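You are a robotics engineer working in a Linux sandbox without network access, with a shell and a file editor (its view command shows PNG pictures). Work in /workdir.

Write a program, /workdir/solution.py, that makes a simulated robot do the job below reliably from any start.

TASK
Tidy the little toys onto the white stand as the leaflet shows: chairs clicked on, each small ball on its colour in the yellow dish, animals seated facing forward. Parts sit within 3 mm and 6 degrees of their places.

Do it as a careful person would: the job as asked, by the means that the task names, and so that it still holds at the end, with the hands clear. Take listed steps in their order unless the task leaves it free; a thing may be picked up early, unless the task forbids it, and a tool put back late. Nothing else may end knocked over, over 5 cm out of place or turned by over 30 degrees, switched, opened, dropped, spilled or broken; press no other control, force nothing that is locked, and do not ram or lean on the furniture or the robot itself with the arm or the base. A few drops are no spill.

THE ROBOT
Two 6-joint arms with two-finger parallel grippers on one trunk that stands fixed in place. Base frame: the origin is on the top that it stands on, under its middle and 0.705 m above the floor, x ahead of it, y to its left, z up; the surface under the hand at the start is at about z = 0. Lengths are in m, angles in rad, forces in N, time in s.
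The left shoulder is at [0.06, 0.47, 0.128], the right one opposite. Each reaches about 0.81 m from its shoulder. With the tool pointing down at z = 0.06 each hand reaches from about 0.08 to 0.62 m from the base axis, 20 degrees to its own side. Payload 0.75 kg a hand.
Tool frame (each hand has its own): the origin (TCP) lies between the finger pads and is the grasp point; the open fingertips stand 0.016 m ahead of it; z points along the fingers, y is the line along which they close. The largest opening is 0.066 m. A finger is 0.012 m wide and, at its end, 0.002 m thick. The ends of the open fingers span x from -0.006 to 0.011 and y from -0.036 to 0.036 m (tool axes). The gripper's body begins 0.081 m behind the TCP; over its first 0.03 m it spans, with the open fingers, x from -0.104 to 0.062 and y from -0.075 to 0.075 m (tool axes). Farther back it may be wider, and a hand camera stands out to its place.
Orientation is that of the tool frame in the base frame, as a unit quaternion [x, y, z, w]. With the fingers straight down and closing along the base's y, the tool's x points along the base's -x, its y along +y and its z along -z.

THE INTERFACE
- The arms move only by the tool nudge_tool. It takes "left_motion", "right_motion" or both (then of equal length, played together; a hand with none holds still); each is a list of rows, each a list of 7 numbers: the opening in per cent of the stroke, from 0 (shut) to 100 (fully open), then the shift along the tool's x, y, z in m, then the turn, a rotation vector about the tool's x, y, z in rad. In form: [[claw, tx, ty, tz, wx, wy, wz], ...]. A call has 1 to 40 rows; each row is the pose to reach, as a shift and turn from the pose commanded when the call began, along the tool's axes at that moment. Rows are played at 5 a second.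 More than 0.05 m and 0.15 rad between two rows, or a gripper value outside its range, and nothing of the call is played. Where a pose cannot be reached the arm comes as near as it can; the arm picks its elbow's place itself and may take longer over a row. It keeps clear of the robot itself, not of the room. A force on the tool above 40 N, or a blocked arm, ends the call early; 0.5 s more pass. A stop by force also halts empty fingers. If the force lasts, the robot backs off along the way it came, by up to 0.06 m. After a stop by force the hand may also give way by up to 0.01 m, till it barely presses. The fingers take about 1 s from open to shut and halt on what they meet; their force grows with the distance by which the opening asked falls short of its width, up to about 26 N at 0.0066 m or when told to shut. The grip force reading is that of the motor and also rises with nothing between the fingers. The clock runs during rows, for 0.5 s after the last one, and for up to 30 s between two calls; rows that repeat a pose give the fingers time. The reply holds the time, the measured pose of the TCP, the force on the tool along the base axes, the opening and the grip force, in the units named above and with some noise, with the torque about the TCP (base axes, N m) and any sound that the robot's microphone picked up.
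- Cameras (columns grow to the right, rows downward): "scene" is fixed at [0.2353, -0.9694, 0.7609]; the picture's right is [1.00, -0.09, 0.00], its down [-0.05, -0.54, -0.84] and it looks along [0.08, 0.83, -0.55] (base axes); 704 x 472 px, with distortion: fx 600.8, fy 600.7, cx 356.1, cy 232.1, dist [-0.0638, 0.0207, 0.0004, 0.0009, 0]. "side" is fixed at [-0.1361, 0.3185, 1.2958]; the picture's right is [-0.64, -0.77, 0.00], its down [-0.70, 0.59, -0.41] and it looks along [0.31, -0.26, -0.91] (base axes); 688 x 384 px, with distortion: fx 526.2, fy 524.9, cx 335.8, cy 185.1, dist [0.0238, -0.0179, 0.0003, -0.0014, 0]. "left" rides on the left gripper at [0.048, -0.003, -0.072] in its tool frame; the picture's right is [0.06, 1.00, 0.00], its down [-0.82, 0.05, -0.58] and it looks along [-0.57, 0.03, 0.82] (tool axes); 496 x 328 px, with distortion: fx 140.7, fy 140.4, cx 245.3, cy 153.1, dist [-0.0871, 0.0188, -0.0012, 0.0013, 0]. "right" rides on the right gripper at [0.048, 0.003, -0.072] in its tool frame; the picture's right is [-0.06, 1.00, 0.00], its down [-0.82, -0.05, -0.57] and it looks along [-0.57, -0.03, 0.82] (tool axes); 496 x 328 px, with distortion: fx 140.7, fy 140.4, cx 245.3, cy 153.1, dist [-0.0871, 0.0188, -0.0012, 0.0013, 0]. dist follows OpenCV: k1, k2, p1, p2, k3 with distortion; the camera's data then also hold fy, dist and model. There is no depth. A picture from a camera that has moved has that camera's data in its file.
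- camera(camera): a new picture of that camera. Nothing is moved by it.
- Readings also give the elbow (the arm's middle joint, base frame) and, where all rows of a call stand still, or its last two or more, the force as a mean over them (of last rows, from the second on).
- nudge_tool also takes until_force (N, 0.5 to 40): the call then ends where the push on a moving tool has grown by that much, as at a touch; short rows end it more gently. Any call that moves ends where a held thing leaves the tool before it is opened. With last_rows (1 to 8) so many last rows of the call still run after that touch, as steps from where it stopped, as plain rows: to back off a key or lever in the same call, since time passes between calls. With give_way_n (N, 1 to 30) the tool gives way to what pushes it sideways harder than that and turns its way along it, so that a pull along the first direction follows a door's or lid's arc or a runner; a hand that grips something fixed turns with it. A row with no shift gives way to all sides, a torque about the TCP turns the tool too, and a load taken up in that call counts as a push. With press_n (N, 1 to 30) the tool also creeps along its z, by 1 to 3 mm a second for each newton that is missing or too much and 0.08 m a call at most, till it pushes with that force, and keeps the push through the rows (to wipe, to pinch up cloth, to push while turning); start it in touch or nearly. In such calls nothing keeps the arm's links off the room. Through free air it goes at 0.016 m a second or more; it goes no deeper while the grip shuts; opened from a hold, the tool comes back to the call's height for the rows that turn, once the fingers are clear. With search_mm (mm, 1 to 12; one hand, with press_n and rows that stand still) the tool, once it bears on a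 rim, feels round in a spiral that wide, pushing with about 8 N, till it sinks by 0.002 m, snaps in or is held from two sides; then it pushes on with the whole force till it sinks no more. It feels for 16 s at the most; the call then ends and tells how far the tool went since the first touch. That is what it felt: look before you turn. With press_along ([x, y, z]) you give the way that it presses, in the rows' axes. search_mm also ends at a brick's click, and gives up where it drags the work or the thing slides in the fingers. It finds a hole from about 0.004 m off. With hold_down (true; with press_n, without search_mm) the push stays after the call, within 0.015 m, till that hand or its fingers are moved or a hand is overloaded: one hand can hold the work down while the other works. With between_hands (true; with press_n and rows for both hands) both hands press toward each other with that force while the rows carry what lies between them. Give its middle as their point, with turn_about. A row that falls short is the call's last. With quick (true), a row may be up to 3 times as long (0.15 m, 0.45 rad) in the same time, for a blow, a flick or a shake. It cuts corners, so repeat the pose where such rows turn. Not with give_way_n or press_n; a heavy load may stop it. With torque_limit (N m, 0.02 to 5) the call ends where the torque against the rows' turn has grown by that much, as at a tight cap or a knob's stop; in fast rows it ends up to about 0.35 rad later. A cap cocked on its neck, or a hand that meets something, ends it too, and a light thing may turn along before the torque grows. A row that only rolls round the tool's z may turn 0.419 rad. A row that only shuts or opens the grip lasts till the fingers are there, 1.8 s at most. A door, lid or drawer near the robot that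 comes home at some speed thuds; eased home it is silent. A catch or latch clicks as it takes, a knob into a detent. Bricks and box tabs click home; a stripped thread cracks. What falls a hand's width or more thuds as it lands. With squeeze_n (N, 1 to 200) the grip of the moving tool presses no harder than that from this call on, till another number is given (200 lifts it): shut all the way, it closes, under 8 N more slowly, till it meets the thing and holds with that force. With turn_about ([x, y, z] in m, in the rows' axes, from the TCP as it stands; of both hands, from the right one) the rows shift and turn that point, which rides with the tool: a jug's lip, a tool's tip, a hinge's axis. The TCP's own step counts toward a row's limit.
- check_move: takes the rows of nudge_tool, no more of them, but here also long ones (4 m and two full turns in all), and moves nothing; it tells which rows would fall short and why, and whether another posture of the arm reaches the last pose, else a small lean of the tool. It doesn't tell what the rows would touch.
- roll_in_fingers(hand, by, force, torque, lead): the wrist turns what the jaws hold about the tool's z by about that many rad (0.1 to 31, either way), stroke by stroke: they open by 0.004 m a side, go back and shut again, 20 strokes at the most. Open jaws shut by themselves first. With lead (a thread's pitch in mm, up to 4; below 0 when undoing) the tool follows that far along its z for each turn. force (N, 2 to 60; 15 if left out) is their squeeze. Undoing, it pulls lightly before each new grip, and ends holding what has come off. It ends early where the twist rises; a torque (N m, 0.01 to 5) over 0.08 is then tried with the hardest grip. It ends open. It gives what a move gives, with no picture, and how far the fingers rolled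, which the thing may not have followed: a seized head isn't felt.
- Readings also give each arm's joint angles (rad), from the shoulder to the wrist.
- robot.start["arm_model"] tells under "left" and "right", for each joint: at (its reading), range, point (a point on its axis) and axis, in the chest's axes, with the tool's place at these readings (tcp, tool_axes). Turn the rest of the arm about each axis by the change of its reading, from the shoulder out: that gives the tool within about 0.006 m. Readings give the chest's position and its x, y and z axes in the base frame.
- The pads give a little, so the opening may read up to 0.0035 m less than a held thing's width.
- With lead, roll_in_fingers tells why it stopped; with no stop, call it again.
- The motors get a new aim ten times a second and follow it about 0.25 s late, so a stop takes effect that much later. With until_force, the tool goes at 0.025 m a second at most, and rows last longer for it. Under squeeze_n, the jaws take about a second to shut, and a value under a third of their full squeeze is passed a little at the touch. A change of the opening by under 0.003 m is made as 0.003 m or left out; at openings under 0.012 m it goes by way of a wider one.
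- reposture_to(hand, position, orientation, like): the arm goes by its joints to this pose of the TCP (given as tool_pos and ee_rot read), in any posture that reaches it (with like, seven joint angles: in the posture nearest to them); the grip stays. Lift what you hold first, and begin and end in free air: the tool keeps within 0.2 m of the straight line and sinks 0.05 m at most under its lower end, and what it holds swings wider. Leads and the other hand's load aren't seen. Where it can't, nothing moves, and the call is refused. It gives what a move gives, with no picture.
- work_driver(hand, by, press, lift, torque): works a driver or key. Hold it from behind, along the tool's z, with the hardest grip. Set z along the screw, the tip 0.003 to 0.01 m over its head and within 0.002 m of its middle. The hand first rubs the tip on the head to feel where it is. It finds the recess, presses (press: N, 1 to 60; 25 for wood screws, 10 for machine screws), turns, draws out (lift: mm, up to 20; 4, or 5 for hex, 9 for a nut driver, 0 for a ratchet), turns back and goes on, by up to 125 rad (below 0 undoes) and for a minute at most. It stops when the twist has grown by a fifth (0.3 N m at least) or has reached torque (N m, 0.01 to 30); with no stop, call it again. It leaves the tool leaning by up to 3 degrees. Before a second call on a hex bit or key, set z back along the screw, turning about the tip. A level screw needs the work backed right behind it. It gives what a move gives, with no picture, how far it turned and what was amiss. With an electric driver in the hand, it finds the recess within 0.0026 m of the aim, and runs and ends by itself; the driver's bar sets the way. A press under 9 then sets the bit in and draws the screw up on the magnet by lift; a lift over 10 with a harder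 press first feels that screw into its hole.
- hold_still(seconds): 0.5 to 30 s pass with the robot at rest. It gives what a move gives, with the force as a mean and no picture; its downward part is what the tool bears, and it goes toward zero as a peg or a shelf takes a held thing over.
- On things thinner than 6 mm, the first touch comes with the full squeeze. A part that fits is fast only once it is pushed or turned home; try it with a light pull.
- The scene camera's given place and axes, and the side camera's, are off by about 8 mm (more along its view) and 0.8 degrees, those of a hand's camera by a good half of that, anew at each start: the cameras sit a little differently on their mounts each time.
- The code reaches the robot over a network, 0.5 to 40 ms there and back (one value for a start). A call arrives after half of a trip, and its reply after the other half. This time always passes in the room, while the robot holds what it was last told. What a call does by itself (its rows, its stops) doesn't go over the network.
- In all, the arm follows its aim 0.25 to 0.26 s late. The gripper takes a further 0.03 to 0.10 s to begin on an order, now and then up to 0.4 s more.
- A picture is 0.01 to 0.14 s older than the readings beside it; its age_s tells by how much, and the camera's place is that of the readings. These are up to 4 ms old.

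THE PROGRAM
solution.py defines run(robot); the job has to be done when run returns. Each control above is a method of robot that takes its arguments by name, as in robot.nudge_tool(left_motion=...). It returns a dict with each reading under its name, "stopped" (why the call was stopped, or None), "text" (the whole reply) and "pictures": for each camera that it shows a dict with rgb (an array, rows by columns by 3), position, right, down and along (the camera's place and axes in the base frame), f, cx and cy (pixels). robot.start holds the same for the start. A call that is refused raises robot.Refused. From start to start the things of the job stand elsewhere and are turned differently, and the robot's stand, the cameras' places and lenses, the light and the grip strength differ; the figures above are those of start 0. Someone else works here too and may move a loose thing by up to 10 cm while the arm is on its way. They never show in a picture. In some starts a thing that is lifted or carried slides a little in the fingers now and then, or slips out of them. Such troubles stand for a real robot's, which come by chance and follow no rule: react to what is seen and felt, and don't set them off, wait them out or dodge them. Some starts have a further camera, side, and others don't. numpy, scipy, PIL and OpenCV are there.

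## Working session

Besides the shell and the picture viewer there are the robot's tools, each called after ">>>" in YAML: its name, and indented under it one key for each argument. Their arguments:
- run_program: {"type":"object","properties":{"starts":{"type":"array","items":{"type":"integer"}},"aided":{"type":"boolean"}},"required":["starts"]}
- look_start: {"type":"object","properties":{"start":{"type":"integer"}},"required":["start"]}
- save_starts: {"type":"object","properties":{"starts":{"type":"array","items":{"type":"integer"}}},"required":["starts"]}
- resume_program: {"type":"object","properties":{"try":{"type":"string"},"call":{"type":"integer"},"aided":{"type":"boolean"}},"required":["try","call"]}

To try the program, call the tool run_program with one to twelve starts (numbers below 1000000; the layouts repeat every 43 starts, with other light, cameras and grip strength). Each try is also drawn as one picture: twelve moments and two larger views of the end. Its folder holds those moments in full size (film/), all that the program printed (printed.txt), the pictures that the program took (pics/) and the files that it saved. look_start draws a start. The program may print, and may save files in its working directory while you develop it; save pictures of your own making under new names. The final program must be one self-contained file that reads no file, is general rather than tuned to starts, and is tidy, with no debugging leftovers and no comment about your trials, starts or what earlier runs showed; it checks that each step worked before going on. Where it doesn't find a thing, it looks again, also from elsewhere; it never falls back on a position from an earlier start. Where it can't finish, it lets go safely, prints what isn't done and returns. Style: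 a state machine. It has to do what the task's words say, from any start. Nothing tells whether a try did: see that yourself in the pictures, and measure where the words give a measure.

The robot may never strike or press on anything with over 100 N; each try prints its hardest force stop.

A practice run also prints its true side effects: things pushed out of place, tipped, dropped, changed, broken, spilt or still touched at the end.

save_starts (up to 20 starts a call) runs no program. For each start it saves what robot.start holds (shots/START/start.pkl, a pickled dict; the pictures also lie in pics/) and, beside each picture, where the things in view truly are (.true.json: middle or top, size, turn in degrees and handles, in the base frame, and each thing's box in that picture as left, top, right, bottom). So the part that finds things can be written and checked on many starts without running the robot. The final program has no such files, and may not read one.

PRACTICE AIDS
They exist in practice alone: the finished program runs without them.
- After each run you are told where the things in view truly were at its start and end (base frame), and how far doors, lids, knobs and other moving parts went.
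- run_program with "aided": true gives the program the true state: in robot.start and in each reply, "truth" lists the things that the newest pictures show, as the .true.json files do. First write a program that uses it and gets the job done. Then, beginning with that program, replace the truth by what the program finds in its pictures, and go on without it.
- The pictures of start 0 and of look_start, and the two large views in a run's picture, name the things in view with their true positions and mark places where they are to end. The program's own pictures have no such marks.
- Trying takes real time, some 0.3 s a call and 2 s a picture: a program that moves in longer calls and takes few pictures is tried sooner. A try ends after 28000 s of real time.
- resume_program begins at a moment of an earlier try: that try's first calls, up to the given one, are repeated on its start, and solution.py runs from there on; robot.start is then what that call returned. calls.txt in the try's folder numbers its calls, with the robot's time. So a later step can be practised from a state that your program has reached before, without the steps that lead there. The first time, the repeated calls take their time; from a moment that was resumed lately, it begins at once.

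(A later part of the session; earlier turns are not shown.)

View /workdir/v/q.png

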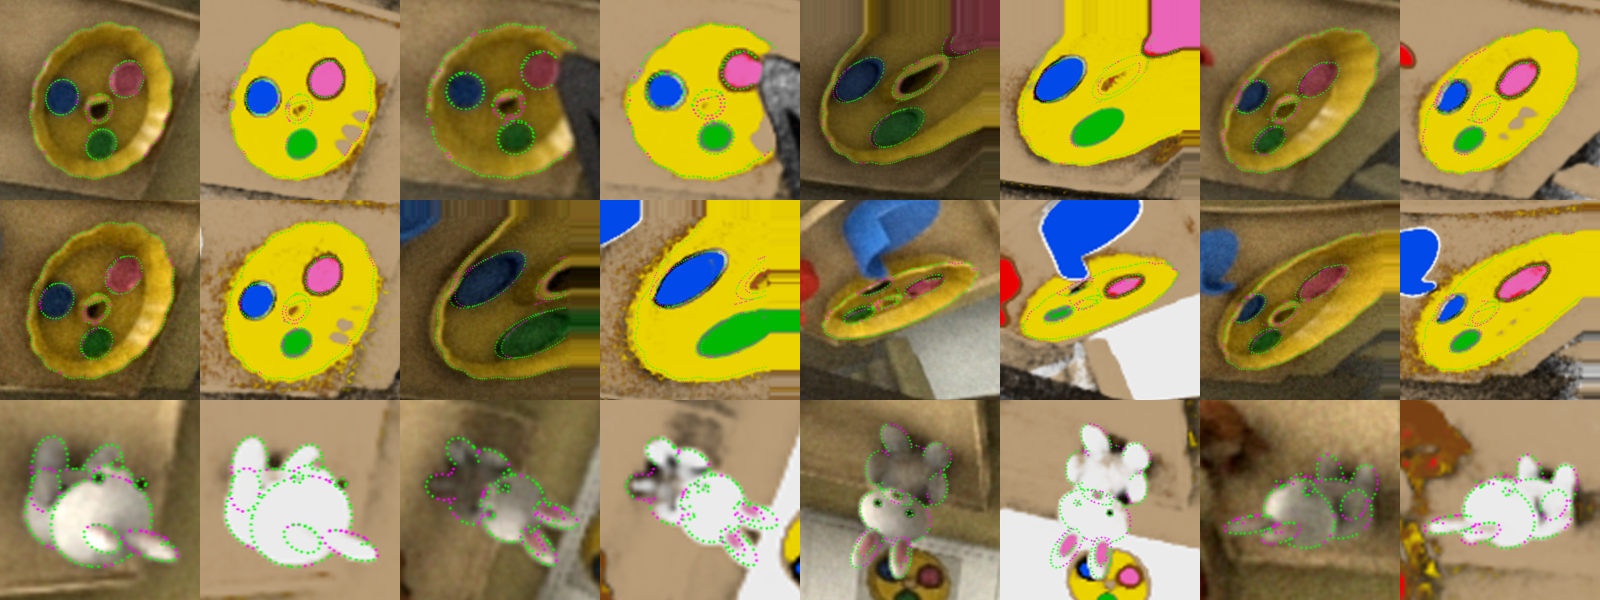

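```bash
cd /workdir && wc -l src/*.py && cat src/j_job.py
```

```text
  102 src/a_geometry.py
  151 src/b_shape.py
  126 src/c_models.py
  222 src/d_vision.py
  138 src/d_zsearch.py
  169 src/e_arm.py
   91 src/f_hand.py
   75 src/g_terrain.py
  104 src/h_parts.py
  423 src/j_job.py
 1601 total


# ---------------------------------------------------------------- the job

JOINT_WEIGHTS = np.array([3, 3, 3, 1.5, 1.5, 0.5])
LANES = {"left": [0.1, 0.33], "right": [-0.15]}
ROUGHLY, RESTING, IN_HAND = spread(20, 15, 6, 10), spread(10, 3, 0.5, 15), spread(4, 4, 5, 8)
SEATED, FIXED = spread(5, 0.4, 0.5, 10), spread(1, 1, 0.2, 0.6)
SURE, LIKELY = 0.46, 0.35  # scores from which on a fit is believed: anywhere, and where the thing is expected
TRIES, STOPS = 14, 25      # for each part, and in all


class Job:
    """A state machine: each state is a method that returns the next one."""

    def __init__(self, robot):
        self.robot = robot
        self.hands = [Hand(robot, side) for side in ("left", "right")]
        self.stand, self.parts = Stand(), leaflet_parts()
        self.ground, self.smooth = unexplored_ground(), None
        self.hand = self.part = None  # the hand at work and the part in question
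        self.grip = None              # the tool's pose in that part's frame
        self.source = None            # where the part was picked up
        self.stopover = None          # where it is to be set down, if not on its seat
        self.surveys = self.stops = self.misses = 0

    def run(self):
        state = self.survey
        while state and self.stops < 2 * STOPS:
            try:
                state = state()
            except (Stopped, self.robot.Refused):
                self.stops, state = self.stops + 1, self.recover
        missing = [part.name for part in self.parts if not part.seated]
        print("Not in place: " + ", ".join(missing) if missing else "All toys are in place.")

    # -------- what is where

    def things(self, *without):
        return [(thing.shape, thing.frame) for thing in (self.stand, *self.parts)
                if thing.frame is not None and thing not in without]

    def terrain(self, *without):
        return Terrain(self.ground, self.things(*without, *[hand.load for hand in self.hands]))

    def place_stand(self, frame):
        for part in self.parts:
            if part.seated:
                part.frame = frame @ inverse(self.stand.frame) @ part.frame
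        self.stand.frame = frame

    def seat(self, part):
        return self.stand.frame @ part.seat

    def target(self, height=0.0):
        """The tool's pose that puts its load at the height over where it is to go."""
        goal = self.seat(self.part) if self.stopover is None else self.stopover
        return shifted(goal @ inverse(self.hand.held), UP * height)

    def is_held(self):
        return self.hand.gap > 0.5 * self.part.gap

    def is_on_peg(self):
        return self.part.peg and is_near(self.hand.tool @ self.hand.held, self.seat(self.part), 7, 15)

    # -------- moving and looking

    def travel(self, goal):
        hand = self.hand
        hand.follow(hand.paced(route(hand, goal, self.terrain(), hand.balls()), 0.03 if hand.load is None else 0.015))

    def lift(self, height):
        hand = self.hand
        goal = hand.tool_at(hand.joints_for(shifted(hand.tool, UP * height), 0.3))
        hand.go(goal, 0.01 if hand.load is None else 0.005)

    def park(self, hand):
        self.hand, rest = hand, pose(hand.chain.shoulder * (1, 0.9, 0) + (0.17, 0, 0.25), DOWN)
        if not is_near(hand.tool, rest, 60, 180):
            self.travel(rest)

    def use(self, hand):
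        for other in self.hands:
            if other is not hand:
                self.park(other)
        self.hand = hand

    def look_at(self, point, ranges, leans, earlier=None):
        """A view of the point: one unlike the earlier ones, or without those one with the hand square."""
        hand = self.hand
        frames = hand.viewpoints(point, ranges, leans)
        joints = hand.joints_for(frames)
        if earlier is None:
            cost = norm(turn_of(frames[:, :3, :3] @ DOWN), axis=1)
        else:
            unlike = [norm((joints - view.joints) * JOINT_WEIGHTS, axis=1) for view in earlier]
            cost = 0.3 * norm((joints - hand.joints) * JOINT_WEIGHTS, axis=1) - np.min(unlike or [0], 0)
        free = (hand.chain.room(joints) > 0.08) & (self.terrain().clearance(frames, hand.balls()) > 22 * MM)
        if free.any():
            self.travel(frames[free][cost[free].argmin()])
        return hand.look()

    def look_around(self, point, ranges=(0.22, 0.26)):
        """Three views of the point, by the nearest free hand."""
        free = [hand for hand in self.hands if hand.load is None]
        self.use(min(free, key=lambda hand: norm(hand.chain.shoulder - point)))
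        views = []
        for _ in range(3):
            views.append(self.look_at(point, ranges, (0, 18, 35), views))
        return views

    def sweep(self, hand):
        """Views of the table along lanes that run away from the robot."""
        self.use(hand)
        return [self.look_at(np.array([x, y, 0.02]), [0.29], (0, 10, 20, 30))
                for number, y in enumerate(LANES[hand.side]) for x in (0.44, 0.29, 0.14)[::(-1) ** number]]

    def sight(self, calibration, view):
        """Calibrates with the stand, if the view shows it."""
        reaches, fit = (12, 8, 5, 3, 2), None
        view.hand.placed(view)
        if calibration.sightings[view.hand]:
            fit = Fit([view], self.stand.shape, calibration.stand, ROUGHLY, (), reaches)
        if fit is None or fit.support < 0.7:
            fit = likeliest(upright_fits(self.stand, [view], [], ROUGHLY, reaches))
        if fit and fit.support > 0.7 and fit.count > 120:
            calibration.add(view, fit)
            calibration.solve()

    def leads(self, part):
        """Places to look for the part: where it was last, then wherever a sweep shows its colour."""
        if part.frame is not None:
            yield apply(part.frame, part.patch) * (1, 1, 0) + 25 * MM * UP
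        views = [view for hand in self.hands for view in self.sweep(hand)]
        places = patches_of(part, views, self.things(), 8, ANY_HEIGHT)
        yield from sorted(places, key=self.is_cluttered)[:3]

    def is_cluttered(self, place):
        """Whether something unknown stood at the place when the table was surveyed."""
        return self.ground[FINE.cells(place)] > 20 * MM

    def sees_load(self, view):
        """Measures the part between the fingers anew, if the view shows it there."""
        hand, part = self.hand, self.part
        fit = best_fit(part, [view], self.things(part), view.tool @ hand.held, IN_HAND, (10, 6, 4, 2.5, 2))
        if fit.score > LIKELY:
            hand.held, part.frame = inverse(view.tool) @ fit.frame, fit.frame
        return fit.score > LIKELY

    def sees_stand(self, views):
        """Measures the stand anew, if it is still where it was."""
        fit = Fit(views, self.stand.shape, self.stand.frame, FIXED, self.things(self.stand), (5, 4, 2.5, 2))
        if fit.support > 0.55:
            self.place_stand(fit.frame)
        return fit.support > 0.55

    def locate_stand(self, views):
        """Finds the stand, with all that is on it, anywhere in the views."""
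        seated = [part for part in self.parts if part.seated]
        fit = likeliest(upright_fits(Stand(seated), views, self.things(self.stand, *seated), RESTING), LIKELY)
        if fit:
            self.place_stand(fit.frame)
            self.sees_stand(views)

    def sits_right(self, part, views, play):
        """Whether the views show the part on its seat, within the play (mm); they also tell its pose."""
        fit = best_fit(part, views, self.things(part), self.seat(part), SEATED)
        if fit.score > LIKELY:
            part.frame = fit.frame
        return fit.score > LIKELY and is_near(fit.frame, self.seat(part), play, 1.9 * play)

    # -------- planning

    def costs(self, terrain, frames):
        """The awkwardness of each grip, for each hand, on the part at these poses."""
        tools = frames[..., None, :, :] @ self.part.grips
        return np.array([awkwardness(hand, tools, terrain, self.part) for hand in self.hands])

    def stopovers(self, terrain):
        """Upright poses on smooth, free table, as near to both arms as may be."""
        part = self.part
        room = cv2.distanceTransform((self.smooth & (terrain.heights < 6 * MM)).astype(np.uint8), cv2.DIST_L2, 5) * FINE.pitch
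        far = np.max([norm(FINE.xy - hand.chain.shoulder[:2], axis=-1) for hand in self.hands], 0)
        cost = far - terrain.layers[5].clip(0, 0.09) + 9 * np.maximum(part.width + 8 * MM - room, 0)
        spots = []
        for _ in range(3):
            spots.append(FINE.xy[np.unravel_index(cost.argmin(), FINE.shape)])
            cost[norm(FINE.xy - spots[-1], axis=-1) < 50 * MM] += 1
        return np.array([pose((*spot, part.resting - 3 * MM), yaw=yaw) for spot in spots for yaw in part.yaws[::2]])

    # -------- states

    def survey(self):
        """Calibrates both arms on the stand, and finds the parts and whatever else stands about."""
        self.surveys += 1
        if self.surveys > 4:
            return self.finish
        calibration, views = Calibration(self.hands), []
        for hand in self.hands:
            along, around = self.sweep(hand), []
            for view in along:
                if calibration.stand is None or view.shows(calibration.stand[:3, 3]):
                    self.sight(calibration, view)
            while calibration.stand is not None and len(around) < 5:
                around.append(self.look_at(apply(calibration.stand, STAND_TOP * MM * UP), (0.26, 0.3), (0, 18, 35), around))
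                self.sight(calibration, around[-1])
            views += along + around
        if not calibration.is_sound():
            return self.survey
        views = [view.hand.placed(view) for view in views]
        self.stand.frame = calibration.stand
        for part in sorted(self.parts, key=lambda part: -part.width):
            fit = likeliest(upright_fits(part, views, self.things(), RESTING), LIKELY + 0.05)
            part.frame = fit and fit.frame
        self.ground, self.smooth = explored_ground(views, self.things())
        return self.choose

    def choose(self):
        """Turns to the first part of the leaflet that isn't seated."""
        for part in self.parts if self.stops < STOPS else ():
            if not part.seated and part.tries < TRIES and (part.base is None or part.base.seated):
                self.part, part.tries = part, part.tries + 1
                return self.find if part.frame is None else self.plan
        return self.review

    def find(self):
        """Looks for a part that isn't where it was thought to be, however it lies now."""
        part = self.part
        for place in self.leads(part):
            views, part.frame = self.look_around(place), None
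            if part.base and self.sees_stand(views) and self.sits_right(part, views, 2.4):
                part.seated = True
                return self.choose
            part.frame = None
            fits = upright_fits(part, views, self.things(), RESTING) + tumbled_fits(part, views, self.things())
            for fit in fits:
                fit.score -= 0.1 * self.is_cluttered(apply(fit.frame, part.patch)) + 0.04 * (tilt_of(fit.frame) > 3 * DEG)
            if fit := likeliest(fits, LIKELY + 0.05):
                part.frame = fit.frame
                if self.is_cluttered(apply(fit.frame, part.patch)):
                    self.ground[norm(FINE.xy - apply(fit.frame, part.patch)[:2], axis=-1) < part.reach] = 5 * MM
                return self.choose
        part.tries += 4
        return self.choose

    def find_stand(self):
        """Looks for the stand with the free hand, while the other one keeps its load."""
        carrier, self.misses = self.hand, self.misses + 1
        self.lift(40 * MM)
        self.locate_stand(self.look_around(self.stand.frame[:3, 3], (0.3, 0.34)))
        self.use(carrier)
        return self.carry

    def plan(self):
        """Chooses the hand and the grip, and a stopover on the table if one grip won't do."""
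        part, terrain = self.part, self.terrain(self.part)
        loose = (lambda cost: cost.min(-1, keepdims=True)) if isinstance(part, Ball) else (lambda cost: cost)
        taking, putting = self.costs(terrain, part.frame) + part.grip_costs, loose(self.costs(terrain, self.seat(part)))
        cost, self.stopover = taking + putting, None
        if cost.min() > 2.3:
            stopovers = self.stopovers(terrain)
            between = loose(self.costs(terrain, stopovers))
            onward = (between + putting[:, None]).min((0, 2))
            both = taking[:, None] + between + onward[:, None]
            if both.min() < cost.min():
                choice = both.min((0, 2)).argmin()
                cost, self.stopover = both[:, choice], stopovers[choice]
        if not np.isfinite(cost.min()):
            part.tries += 3
            return self.find
        hand, grip = np.unravel_index(cost.argmin(), cost.shape)
        self.grip = part.grips[grip]
        self.use(self.hands[hand])
        return self.approach

    def approach(self):
        """Lowers the open hand around the part, which it watches on the way."""
        hand, part = self.hand, self.part
        hand.opening, planned = part.opening, part.frame
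        self.travel(shifted(planned @ self.grip, UP * part.rise))
        for share in (0.6, 0.0, None):
            fit = best_fit(part, [hand.look()], self.things(part), part.frame, RESTING)
            if fit.score > LIKELY:
                part.frame = fit.frame
            if fit.score <= LIKELY or not is_near(fit.frame, planned, 10, 12):
                self.lift(part.rise)
                return self.choose if fit.score > SURE else self.find
            if share is not None:
                hand.go(shifted(part.frame @ self.grip, UP * share * part.rise), 0.008)
        hand.settle(shifted(part.frame @ self.grip, -UP * part.sink), 1.2 * MM, 1 * MM, 3)
        return self.grasp

    def grasp(self):
        """Closes the fingers and lifts, unless the part is a chair that is on its peg already."""
        hand, part = self.hand, self.part
        hand.load, hand.held, hand.heard = part, inverse(hand.tool) @ part.frame, ""
        hand.held[1, 3] -= apply(hand.held, part.pinch)[1]
        self.source, self.misses = part.frame, 0
        hand.grip(0)
        if abs(hand.gap - part.gap) > 9 * MM:
            return self.let_go
        if not (isinstance(part, Chair) and self.is_on_peg()):
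            self.lift(part.rise)
        return self.carry

    def carry(self):
        """Makes sure of the hold, and brings the part over where it is to go."""
        hand, part = self.hand, self.part
        if not self.is_held():
            return self.let_go
        if isinstance(part, Chair) and self.is_on_peg():
            self.stopover = None
            return self.press if self.misses < 3 else self.release
        seen, terrain = self.sees_load(hand.look()), self.terrain()
        if isinstance(part, Ball):
            grip = part.grips[self.costs(terrain, self.target() @ hand.held)[self.hands.index(hand)].argmin()]
            hand.held = pose(hand.held[:3, 3], grip[:3, :3].T)
        fit_to_go = np.isfinite(awkwardness(hand, self.target(), terrain, part, 0))
        if not fit_to_go or (self.stopover is None and (not seen or self.misses > 3 or self.stops > STOPS)):
            spots = self.stopovers(terrain)
            cost = awkwardness(hand, spots @ inverse(hand.held), terrain, part)
            self.stopover = spots[cost.argmin()] if np.isfinite(cost.min()) else self.source
        self.travel(self.target(part.rise))
        return self.lower

    def lower(self):
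        """Lines the part up with its place in ever smaller steps, watching both."""
        hand, part = self.hand, self.part
        if self.stopover is not None:
            self.sees_load(hand.look())
            hand.go(self.target(10 * MM), 0.008)
            hand.push(self.target(-3 * MM))
            return self.release
        for height in part.peg + np.array([5.5, 2.5] if part.peg else [8, 4, 1.5]) * MM:
            view, planned = hand.look(), self.target()
            if not self.is_held():
                return self.let_go
            if not self.sees_load(view) or not is_near(self.target(), planned, 20, 15):
                return self.retry
            if not self.sees_stand([view]):
                return self.find_stand
            if self.target(height)[2, 3] < hand.tool[2, 3] - 5 * MM:
                hand.go(self.target(height), 0.008)
            hand.settle(self.target(height), 0.6 * MM, 0.8 * MM, 5)
        return self.release if isinstance(part, Ball) else self.press

    def press(self):
        """Pushes the part onto its seat; a chair ever harder, till it is heard to snap on."""
        hand, part = self.hand, self.part
        hand.push(self.target((-4 if part.peg else -1.5) * MM))
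        if part.peg and not self.is_on_peg():
            return self.retry
        if isinstance(part, Chair):
            for depth in np.arange(9, 55, 5) * MM:
                if "snap" in hand.heard or hand.force[2] > 30:
                    break
                hand.push(self.target(-depth))
            part.seated = "snap" in hand.heard or is_near(hand.tool, self.target(), 3, 6)
        return self.release

    def retry(self):
        """Rises to line the part up anew."""
        self.misses += 1
        self.lift(15 * MM)
        return self.carry

    def release(self):
        """Opens the fingers, rises and checks how the part sits."""
        hand, part = self.hand, self.part
        hand.grip(0, 2)
        part.frame, hand.load = hand.tool @ hand.held, None
        hand.grip(part.opening)
        self.lift(part.rise)
        if self.stopover is None:
            views = [hand.look()]
            self.sees_stand(views)
            right = self.sits_right(part, views, 2.0)
            part.seated = part.seated if isinstance(part, Chair) else right
        return self.choose

    def let_go(self):
        """Gives up a hold that has failed."""
        hand, part = self.hand, self.part
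        part.frame, hand.load = hand.tool @ hand.held, None
        hand.grip(part.opening)
        self.lift(50 * MM)
        return self.find

    def recover(self):
        """Goes on after a move was stopped."""
        self.hand.restart()
        if self.smooth is None:
            self.lift(30 * MM)
            return self.survey
        if self.hand.load and self.hand.load.seated:
            return self.release
        for hand in self.hands:
            if hand.load:
                self.use(hand)
                self.misses += 1
                return self.carry
        self.lift(40 * MM)
        return self.choose

    def review(self):
        """Looks over the parts that lie loose on their seats."""
        views = self.look_around(apply(self.stand.frame, 50 * MM * UP))
        if not self.sees_stand(views):
            self.locate_stand(views)
        loose = [part for part in self.parts if part.seated and not part.peg]
        amiss = [part for part in loose if not self.sits_right(part, views, 2.5)]
        for part in amiss:
            part.seated = False
        return self.choose if amiss else self.finish

    def finish(self):
        """Takes the hands away."""
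        for hand in self.hands:
            self.park(hand)


def run(robot):
    Job(robot).run()
```

```bash
cd /workdir && cat src/d_zsearch.py && cat src/h_parts.py
```

```text
# ---------------------------------------------------------------- finding things

class Grid:
    """Cells over the table top, as far as the arms reach."""

    def __init__(self, pitch):
        self.pitch, self.corner = pitch, np.array([-0.12, -0.64])
        self.shape = (int(0.84 / pitch), int(1.28 / pitch))
        self.xy = np.stack(np.indices(self.shape), -1) * pitch + self.corner

    def points(self, height):
        return np.dstack([self.xy, np.full(self.shape, height)]).reshape(-1, 3)

    def cells(self, points):
        index = np.clip(np.rint((points[..., :2] - self.corner) / self.pitch), 0, np.subtract(self.shape, 1))
        return tuple(np.moveaxis(index.astype(int), -1, 0))

    def disc(self, radius):
        return cv2.getStructuringElement(cv2.MORPH_ELLIPSE, (2 * round(radius / self.pitch) + 1,) * 2)


COARSE, FINE = Grid(5 * MM), Grid(2.5 * MM)
ANY_HEIGHT = np.arange(18, 100, 12) * MM


def patches_of(thing, views, others, count, heights):
    """Where, at one of the heights, the views agree on a patch of the thing's colour and size; the likeliest first."""
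    points, seen, hits = np.array([COARSE.points(height) for height in heights]), 0, 0
    for view in views:
        pixels, far = view.project(points), norm(points - view.frame[:3, 3], axis=-1)
        open_to_sight = view.inside(pixels) * (view.depths(others, thing.colour)[view.nearest(pixels)] > far - thing.width)
        weight = open_to_sight * (1 - view.chance_of(BLACK, pixels)) / far ** 2
        seen, hits = seen + weight, hits + weight * view.chance_of(thing.colour, pixels)
    inner, outer = COARSE.disc(thing.width), COARSE.disc(2 * thing.width)
    scores = np.array([cv2.filter2D(share, -1, inner / inner.sum()) - 0.6 * cv2.filter2D(share, -1, outer / outer.sum())
                       for share in (hits / (seen + 0.5)).reshape(-1, *COARSE.shape)])
    score = scores.max(0)
    peaks = np.flatnonzero((score == cv2.dilate(score, inner)) & (score > 0.12))
    peaks = peaks[np.argsort(-score.ravel()[peaks])][:count]
    return points[scores.argmax(0).ravel()[peaks], peaks]


class Surroundings:
    """The pixels around a place in several views, to tell how well a thing's colours agree with them."""

    def __init__(self, thing, views, centre, radius, others):
        self.thing, self.samples = thing, []
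        across = np.stack(np.meshgrid(*[np.linspace(-radius, radius, 44)] * 2), -1)
        telling = np.setdiff1d(thing.shape.colours, [COLOUR["wood"], BLACK, ANY])
        for view in views:
            sight = unit(centre - view.frame[:3, 3])
            first = unit(np.cross(sight, view.frame[:3, 1]))
            pixels = view.project(centre + across @ [first, np.cross(sight, first)])
            taken = (norm(across, axis=-1) <= radius) & view.inside(pixels) & (pixels[..., 1] < 0.65 * view.size[1])
            pixels = pixels[taken]
            depth, _, colour, _ = view.trace(pixels, others)
            chance = view.chance[view.nearest(pixels)]
            stray = (chance[:, telling] * (colour[:, None] != telling)).sum(1) * (colour != BLACK)
            self.samples.append((view.frame[:3, 3], view.rays(pixels), taken, depth, chance, stray))

    def agreement(self, frame):
        """Overlap of the expected and the seen colours, on the thing and just around it, from 0 to 1."""
        shape, common, total = self.thing.shape, 0.0, 10.0
        for eye, rays, taken, other_depth, chance, stray in self.samples:
            depth, face = shape.cast(apply(inverse(frame), eye), rays @ frame[:3, :3])
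            own, colour = depth < other_depth, shape.colours[face // FACES]
            expected = chance[np.arange(len(rays)), colour]
            common += np.where(colour >= BLACK, 1 - chance[:, self.thing.colour] / 2, expected)[own].sum()
            cover = np.zeros(taken.shape, np.uint8)
            cover[taken] = own
            total += own.sum() + stray[cv2.dilate(cover, COARSE.disc(10 * MM))[taken] > own].sum()
        return common / total


def best_fit(thing, views, others, start, prior, reaches=(6, 4, 2.5, 2), faith=0.0):
    """The thing fitted near the start, at its likeliest turn about its own axis; faith favours the start's turn."""
    centre, fits = apply(start, thing.patch), []
    around = Surroundings(thing, views, centre, thing.reach + 5 * MM, others)
    views = [view.reduced(norm(view.frame[:3, 3] - centre) / view.focal[0] / thing.grain) for view in views]

    def add(frame, reaches):
        fit = Fit(views, thing.shape, frame, prior + thing.steady, others, reaches)
        fit.score = around.agreement(fit.frame) * fit.support
        fit.merit = fit.score * fit.count ** 0.4 * (1 + faith / (1 + (norm(offset(fit.frame, start)[3:]) / (6 * DEG)) ** 2))
        fits.append(fit)
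        return max(fits, key=lambda fit: fit.merit)

    if faith:
        add(start, (2.5, 2, 2))
    best = add(start, reaches)
    for _ in range(3):
        starts = best.frame @ pose(thing.patch, yaw=thing.yaws) @ pose(-thing.patch)
        for frame in starts[np.argsort([-around.agreement(frame) for frame in starts])[:3]]:
            if not any(is_near(frame, fit.frame, np.inf, 5) for fit in fits):
                best = add(frame, reaches)
    return best


def nearest_views(views, place):
    return sorted([view for view in views if view.shows(place)], key=lambda view: norm(view.frame[:3, 3] - place))[:4]


def upright_fits(thing, views, others, prior, reaches=(6, 4, 2.5, 2)):
    """Fits of the thing, standing on the table, wherever the views show a patch like it."""
    return [best_fit(thing, near, others, pose(place - thing.patch), prior, reaches)
            for place in patches_of(thing, views, others, 4, [thing.resting + thing.patch[2]])
            if (near := nearest_views(views, place))]


def tumbled_fit(thing, views, others, place):
    """The thing fitted around the place, whichever way up it lies: the likeliest poses climb by random steps."""
    around, chance = Surroundings(thing, views, place, thing.reach + 12 * MM, others), np.random.default_rng(0)
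    frames, origin, stride = pose(place, yaw=thing.yaws), pose(-thing.patch), deviations(5, 7, 0, 0)
    if thing.turns > 1:
        frames = np.vstack([frames, pose(place, Rotation.from_quat(chance.normal(size=(300, 4))).as_matrix())])
        stride = deviations(5, 7, 14, 14)
    scores = np.array([around.agreement(frame @ origin) for frame in frames])
    for count, size in ((24, 1.0), (16, 0.7), (10, 0.5), (6, 0.3)):
        best = np.argsort(-scores)[:count]
        frames, scores = frames[best], scores[best]
        for _ in range(20):
            trials = moved(frames, chance.normal(size=(len(frames), 6)) * size * stride)
            gains = np.array([around.agreement(frame @ origin) for frame in trials]) - scores
            frames[gains > 0], scores = trials[gains > 0], scores + np.maximum(gains, 0)
    return likeliest([best_fit(thing, views, others, frame @ origin, spread(8, 8, 15, 15)) for frame in frames])


def tumbled_fits(thing, views, others):
    """Fits of the thing, lying anyhow and on anything, wherever the views show a patch like it."""
    return [tumbled_fit(thing, near, others, place) for place in patches_of(thing, views, others, 2, ANY_HEIGHT)
            if (near := nearest_views(views, place))]


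def likeliest(fits, least=0.0):
    """The fit with the best score, or None if none exceeds the least one."""
    return max([fit for fit in fits if fit.score >= least], key=lambda fit: fit.score, default=None)


# ---------------------------------------------------------------- the parts

PAD = np.array([3.6, 0, 16.5]) * MM  # between the middles of the fingertips' ends


class Thing:
    """Something to be found by a patch of its colour."""

    patch = np.zeros(3)  # the middle of that patch
    width = 0.0          # its radius
    resting = 3 * MM     # the usual height of the origin
    turns = 24           # headings worth trying in a search
    grain = 0.1 * MM     # the finest detail that its model has right
    steady = 0.0         # keeps a fit from turning where a turn doesn't show

    def __init__(self, name, shape, colour):
        self.name, self.shape, self.colour, self.frame = name, shape, COLOUR[colour], None
        self.yaws = np.arange(self.turns) * 2 * np.pi / self.turns
        self.reach = norm(self.patch - shape.middle) + 1.15 * shape.radius


class Stand(Thing):
    """The stand, with the given parts on their seats."""

    patch, width, resting, turns = np.array([*DISH_PEG, STAND_TOP]) * MM, 30 * MM, 0.0, 36

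    def __init__(self, parts=()):
        super().__init__("stand", Assembly(stand_shape(), [(part.shape, part.seat[:3, 3]) for part in parts]), "yellow")
        self.width = max([self.width, *[part.width for part in parts]])


class Part(Thing):
    """Something to be gripped and put on its seat, a pose on the stand."""

    pinch = np.zeros(3)  # the point that the fingers close on
    depth = 0.0          # how far the fingertips reach past it
    sink = 0.0           # how much deeper they may go once they are lined up
    gap = opening = 0.0  # between the fingers: holding it, and on the way to it
    rise = 50 * MM       # from the grip to where the fingertips are well above it
    peg = 0.0            # the height of the peg that it goes on
    crosswise = 0.0      # the cost of a grip from front to back

    def __init__(self, name, shape, colour, seat, base=None):
        super().__init__(name, shape, colour)
        self.seat, self.base = pose(np.array(seat) * MM), base
        self.seated, self.tries = False, 0
        heading, lean = [values.ravel() * DEG for values in np.meshgrid(np.arange(0, 360, 10), np.arange(-48, 49, 6))]
        self.grips = pose(self.pinch, about(2, heading) @ about(1, lean) @ DOWN) @ pose(self.depth * UP - PAD)
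        self.grip_costs = self.crosswise * np.cos(heading) ** 4
        self.points = shape.points[ConvexHull(shape.points).vertices]


class Chair(Part):
    patch, width = 20 * MM * UP, 28 * MM
    pinch, gap, opening, peg = 13 * MM * UP, 55 * MM, 66 * MM, 10.7 * MM

    def __init__(self, colour):
        super().__init__(colour + " chair", chair_shape(colour), colour, (*CHAIR_PEGS[colour], STAND_TOP))


class Dish(Part):
    patch, width = 10 * MM * UP, 60 * MM
    pinch, sink, gap, opening, rise, peg = 8 * MM * UP, 1.5 * MM, 26 * MM, 37 * MM, 40 * MM, 15.3 * MM

    def __init__(self):
        super().__init__("dish", dish_shape(), "yellow", (*DISH_PEG, STAND_TOP))


class Ball(Part):
    width, resting, turns, grain, steady = 22 * MM, 27 * MM, 1, 2.4 * MM, spread(1e3, 1e3, 1e-3, 1e-3)
    depth, gap, opening = 9 * MM, 43 * MM, 60 * MM

    def __init__(self, colour, dish):
        seat = (*np.add(DISH_PEG, CUPS[colour]), STAND_TOP + BALL_SEAT)
        super().__init__(colour + " ball", ball_shape(colour), colour, seat, dish)


class Animal(Part):
    patch, width = np.array([0, 3, 35]) * MM, 20 * MM
    pinch, depth, crosswise = np.array([0, 3.2, 53.3]) * MM, 9 * MM, 0.6
    gap, opening, rise = 34 * MM, 56 * MM, 62 * MM

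    def __init__(self, name, fur, features, chair):
        seat = chair.seat[:3, 3] / MM + (0, -3.75, SEAT_TOP)
        super().__init__(name, animal_shape(fur, features), fur, seat, chair)


def leaflet_parts():
    """The parts in the leaflet's order."""
    blue, red, dish = Chair("blue"), Chair("red"), Dish()
    return [blue, red, dish, *[Ball(colour, dish) for colour in CUPS],
            Animal("rabbit", "white", RABBIT, blue), Animal("bear", "brown", BEAR, red)]


def awkwardness(hand, frames, terrain, part, margin=1.0):
    """The cost of tool poses at a part: infinite where they are out of reach or touch something, by the margin."""
    room = np.minimum(*[hand.chain.room(hand.joints_for(shifted(frames, UP * lift))) for lift in (0, part.rise)])
    clear = terrain.clearance(frames, hand_balls(part.opening))
    lean, slant = np.pi - tilt_of(frames), abs(frames[..., 2, 1])
    cost = lean ** 2 + 3 * slant + 0.04 / np.clip(room, 0.01, 0.4) + 2 * MM / np.clip(clear, 1e-4, 15 * MM)
    fine = (room > 0.04 * margin) & (clear > (4 * margin - 2) * MM) & (lean < (66 - 10 * margin) * DEG)
    return np.where(fine & (slant < 0.5 - 0.15 * margin), cost, np.inf)
```

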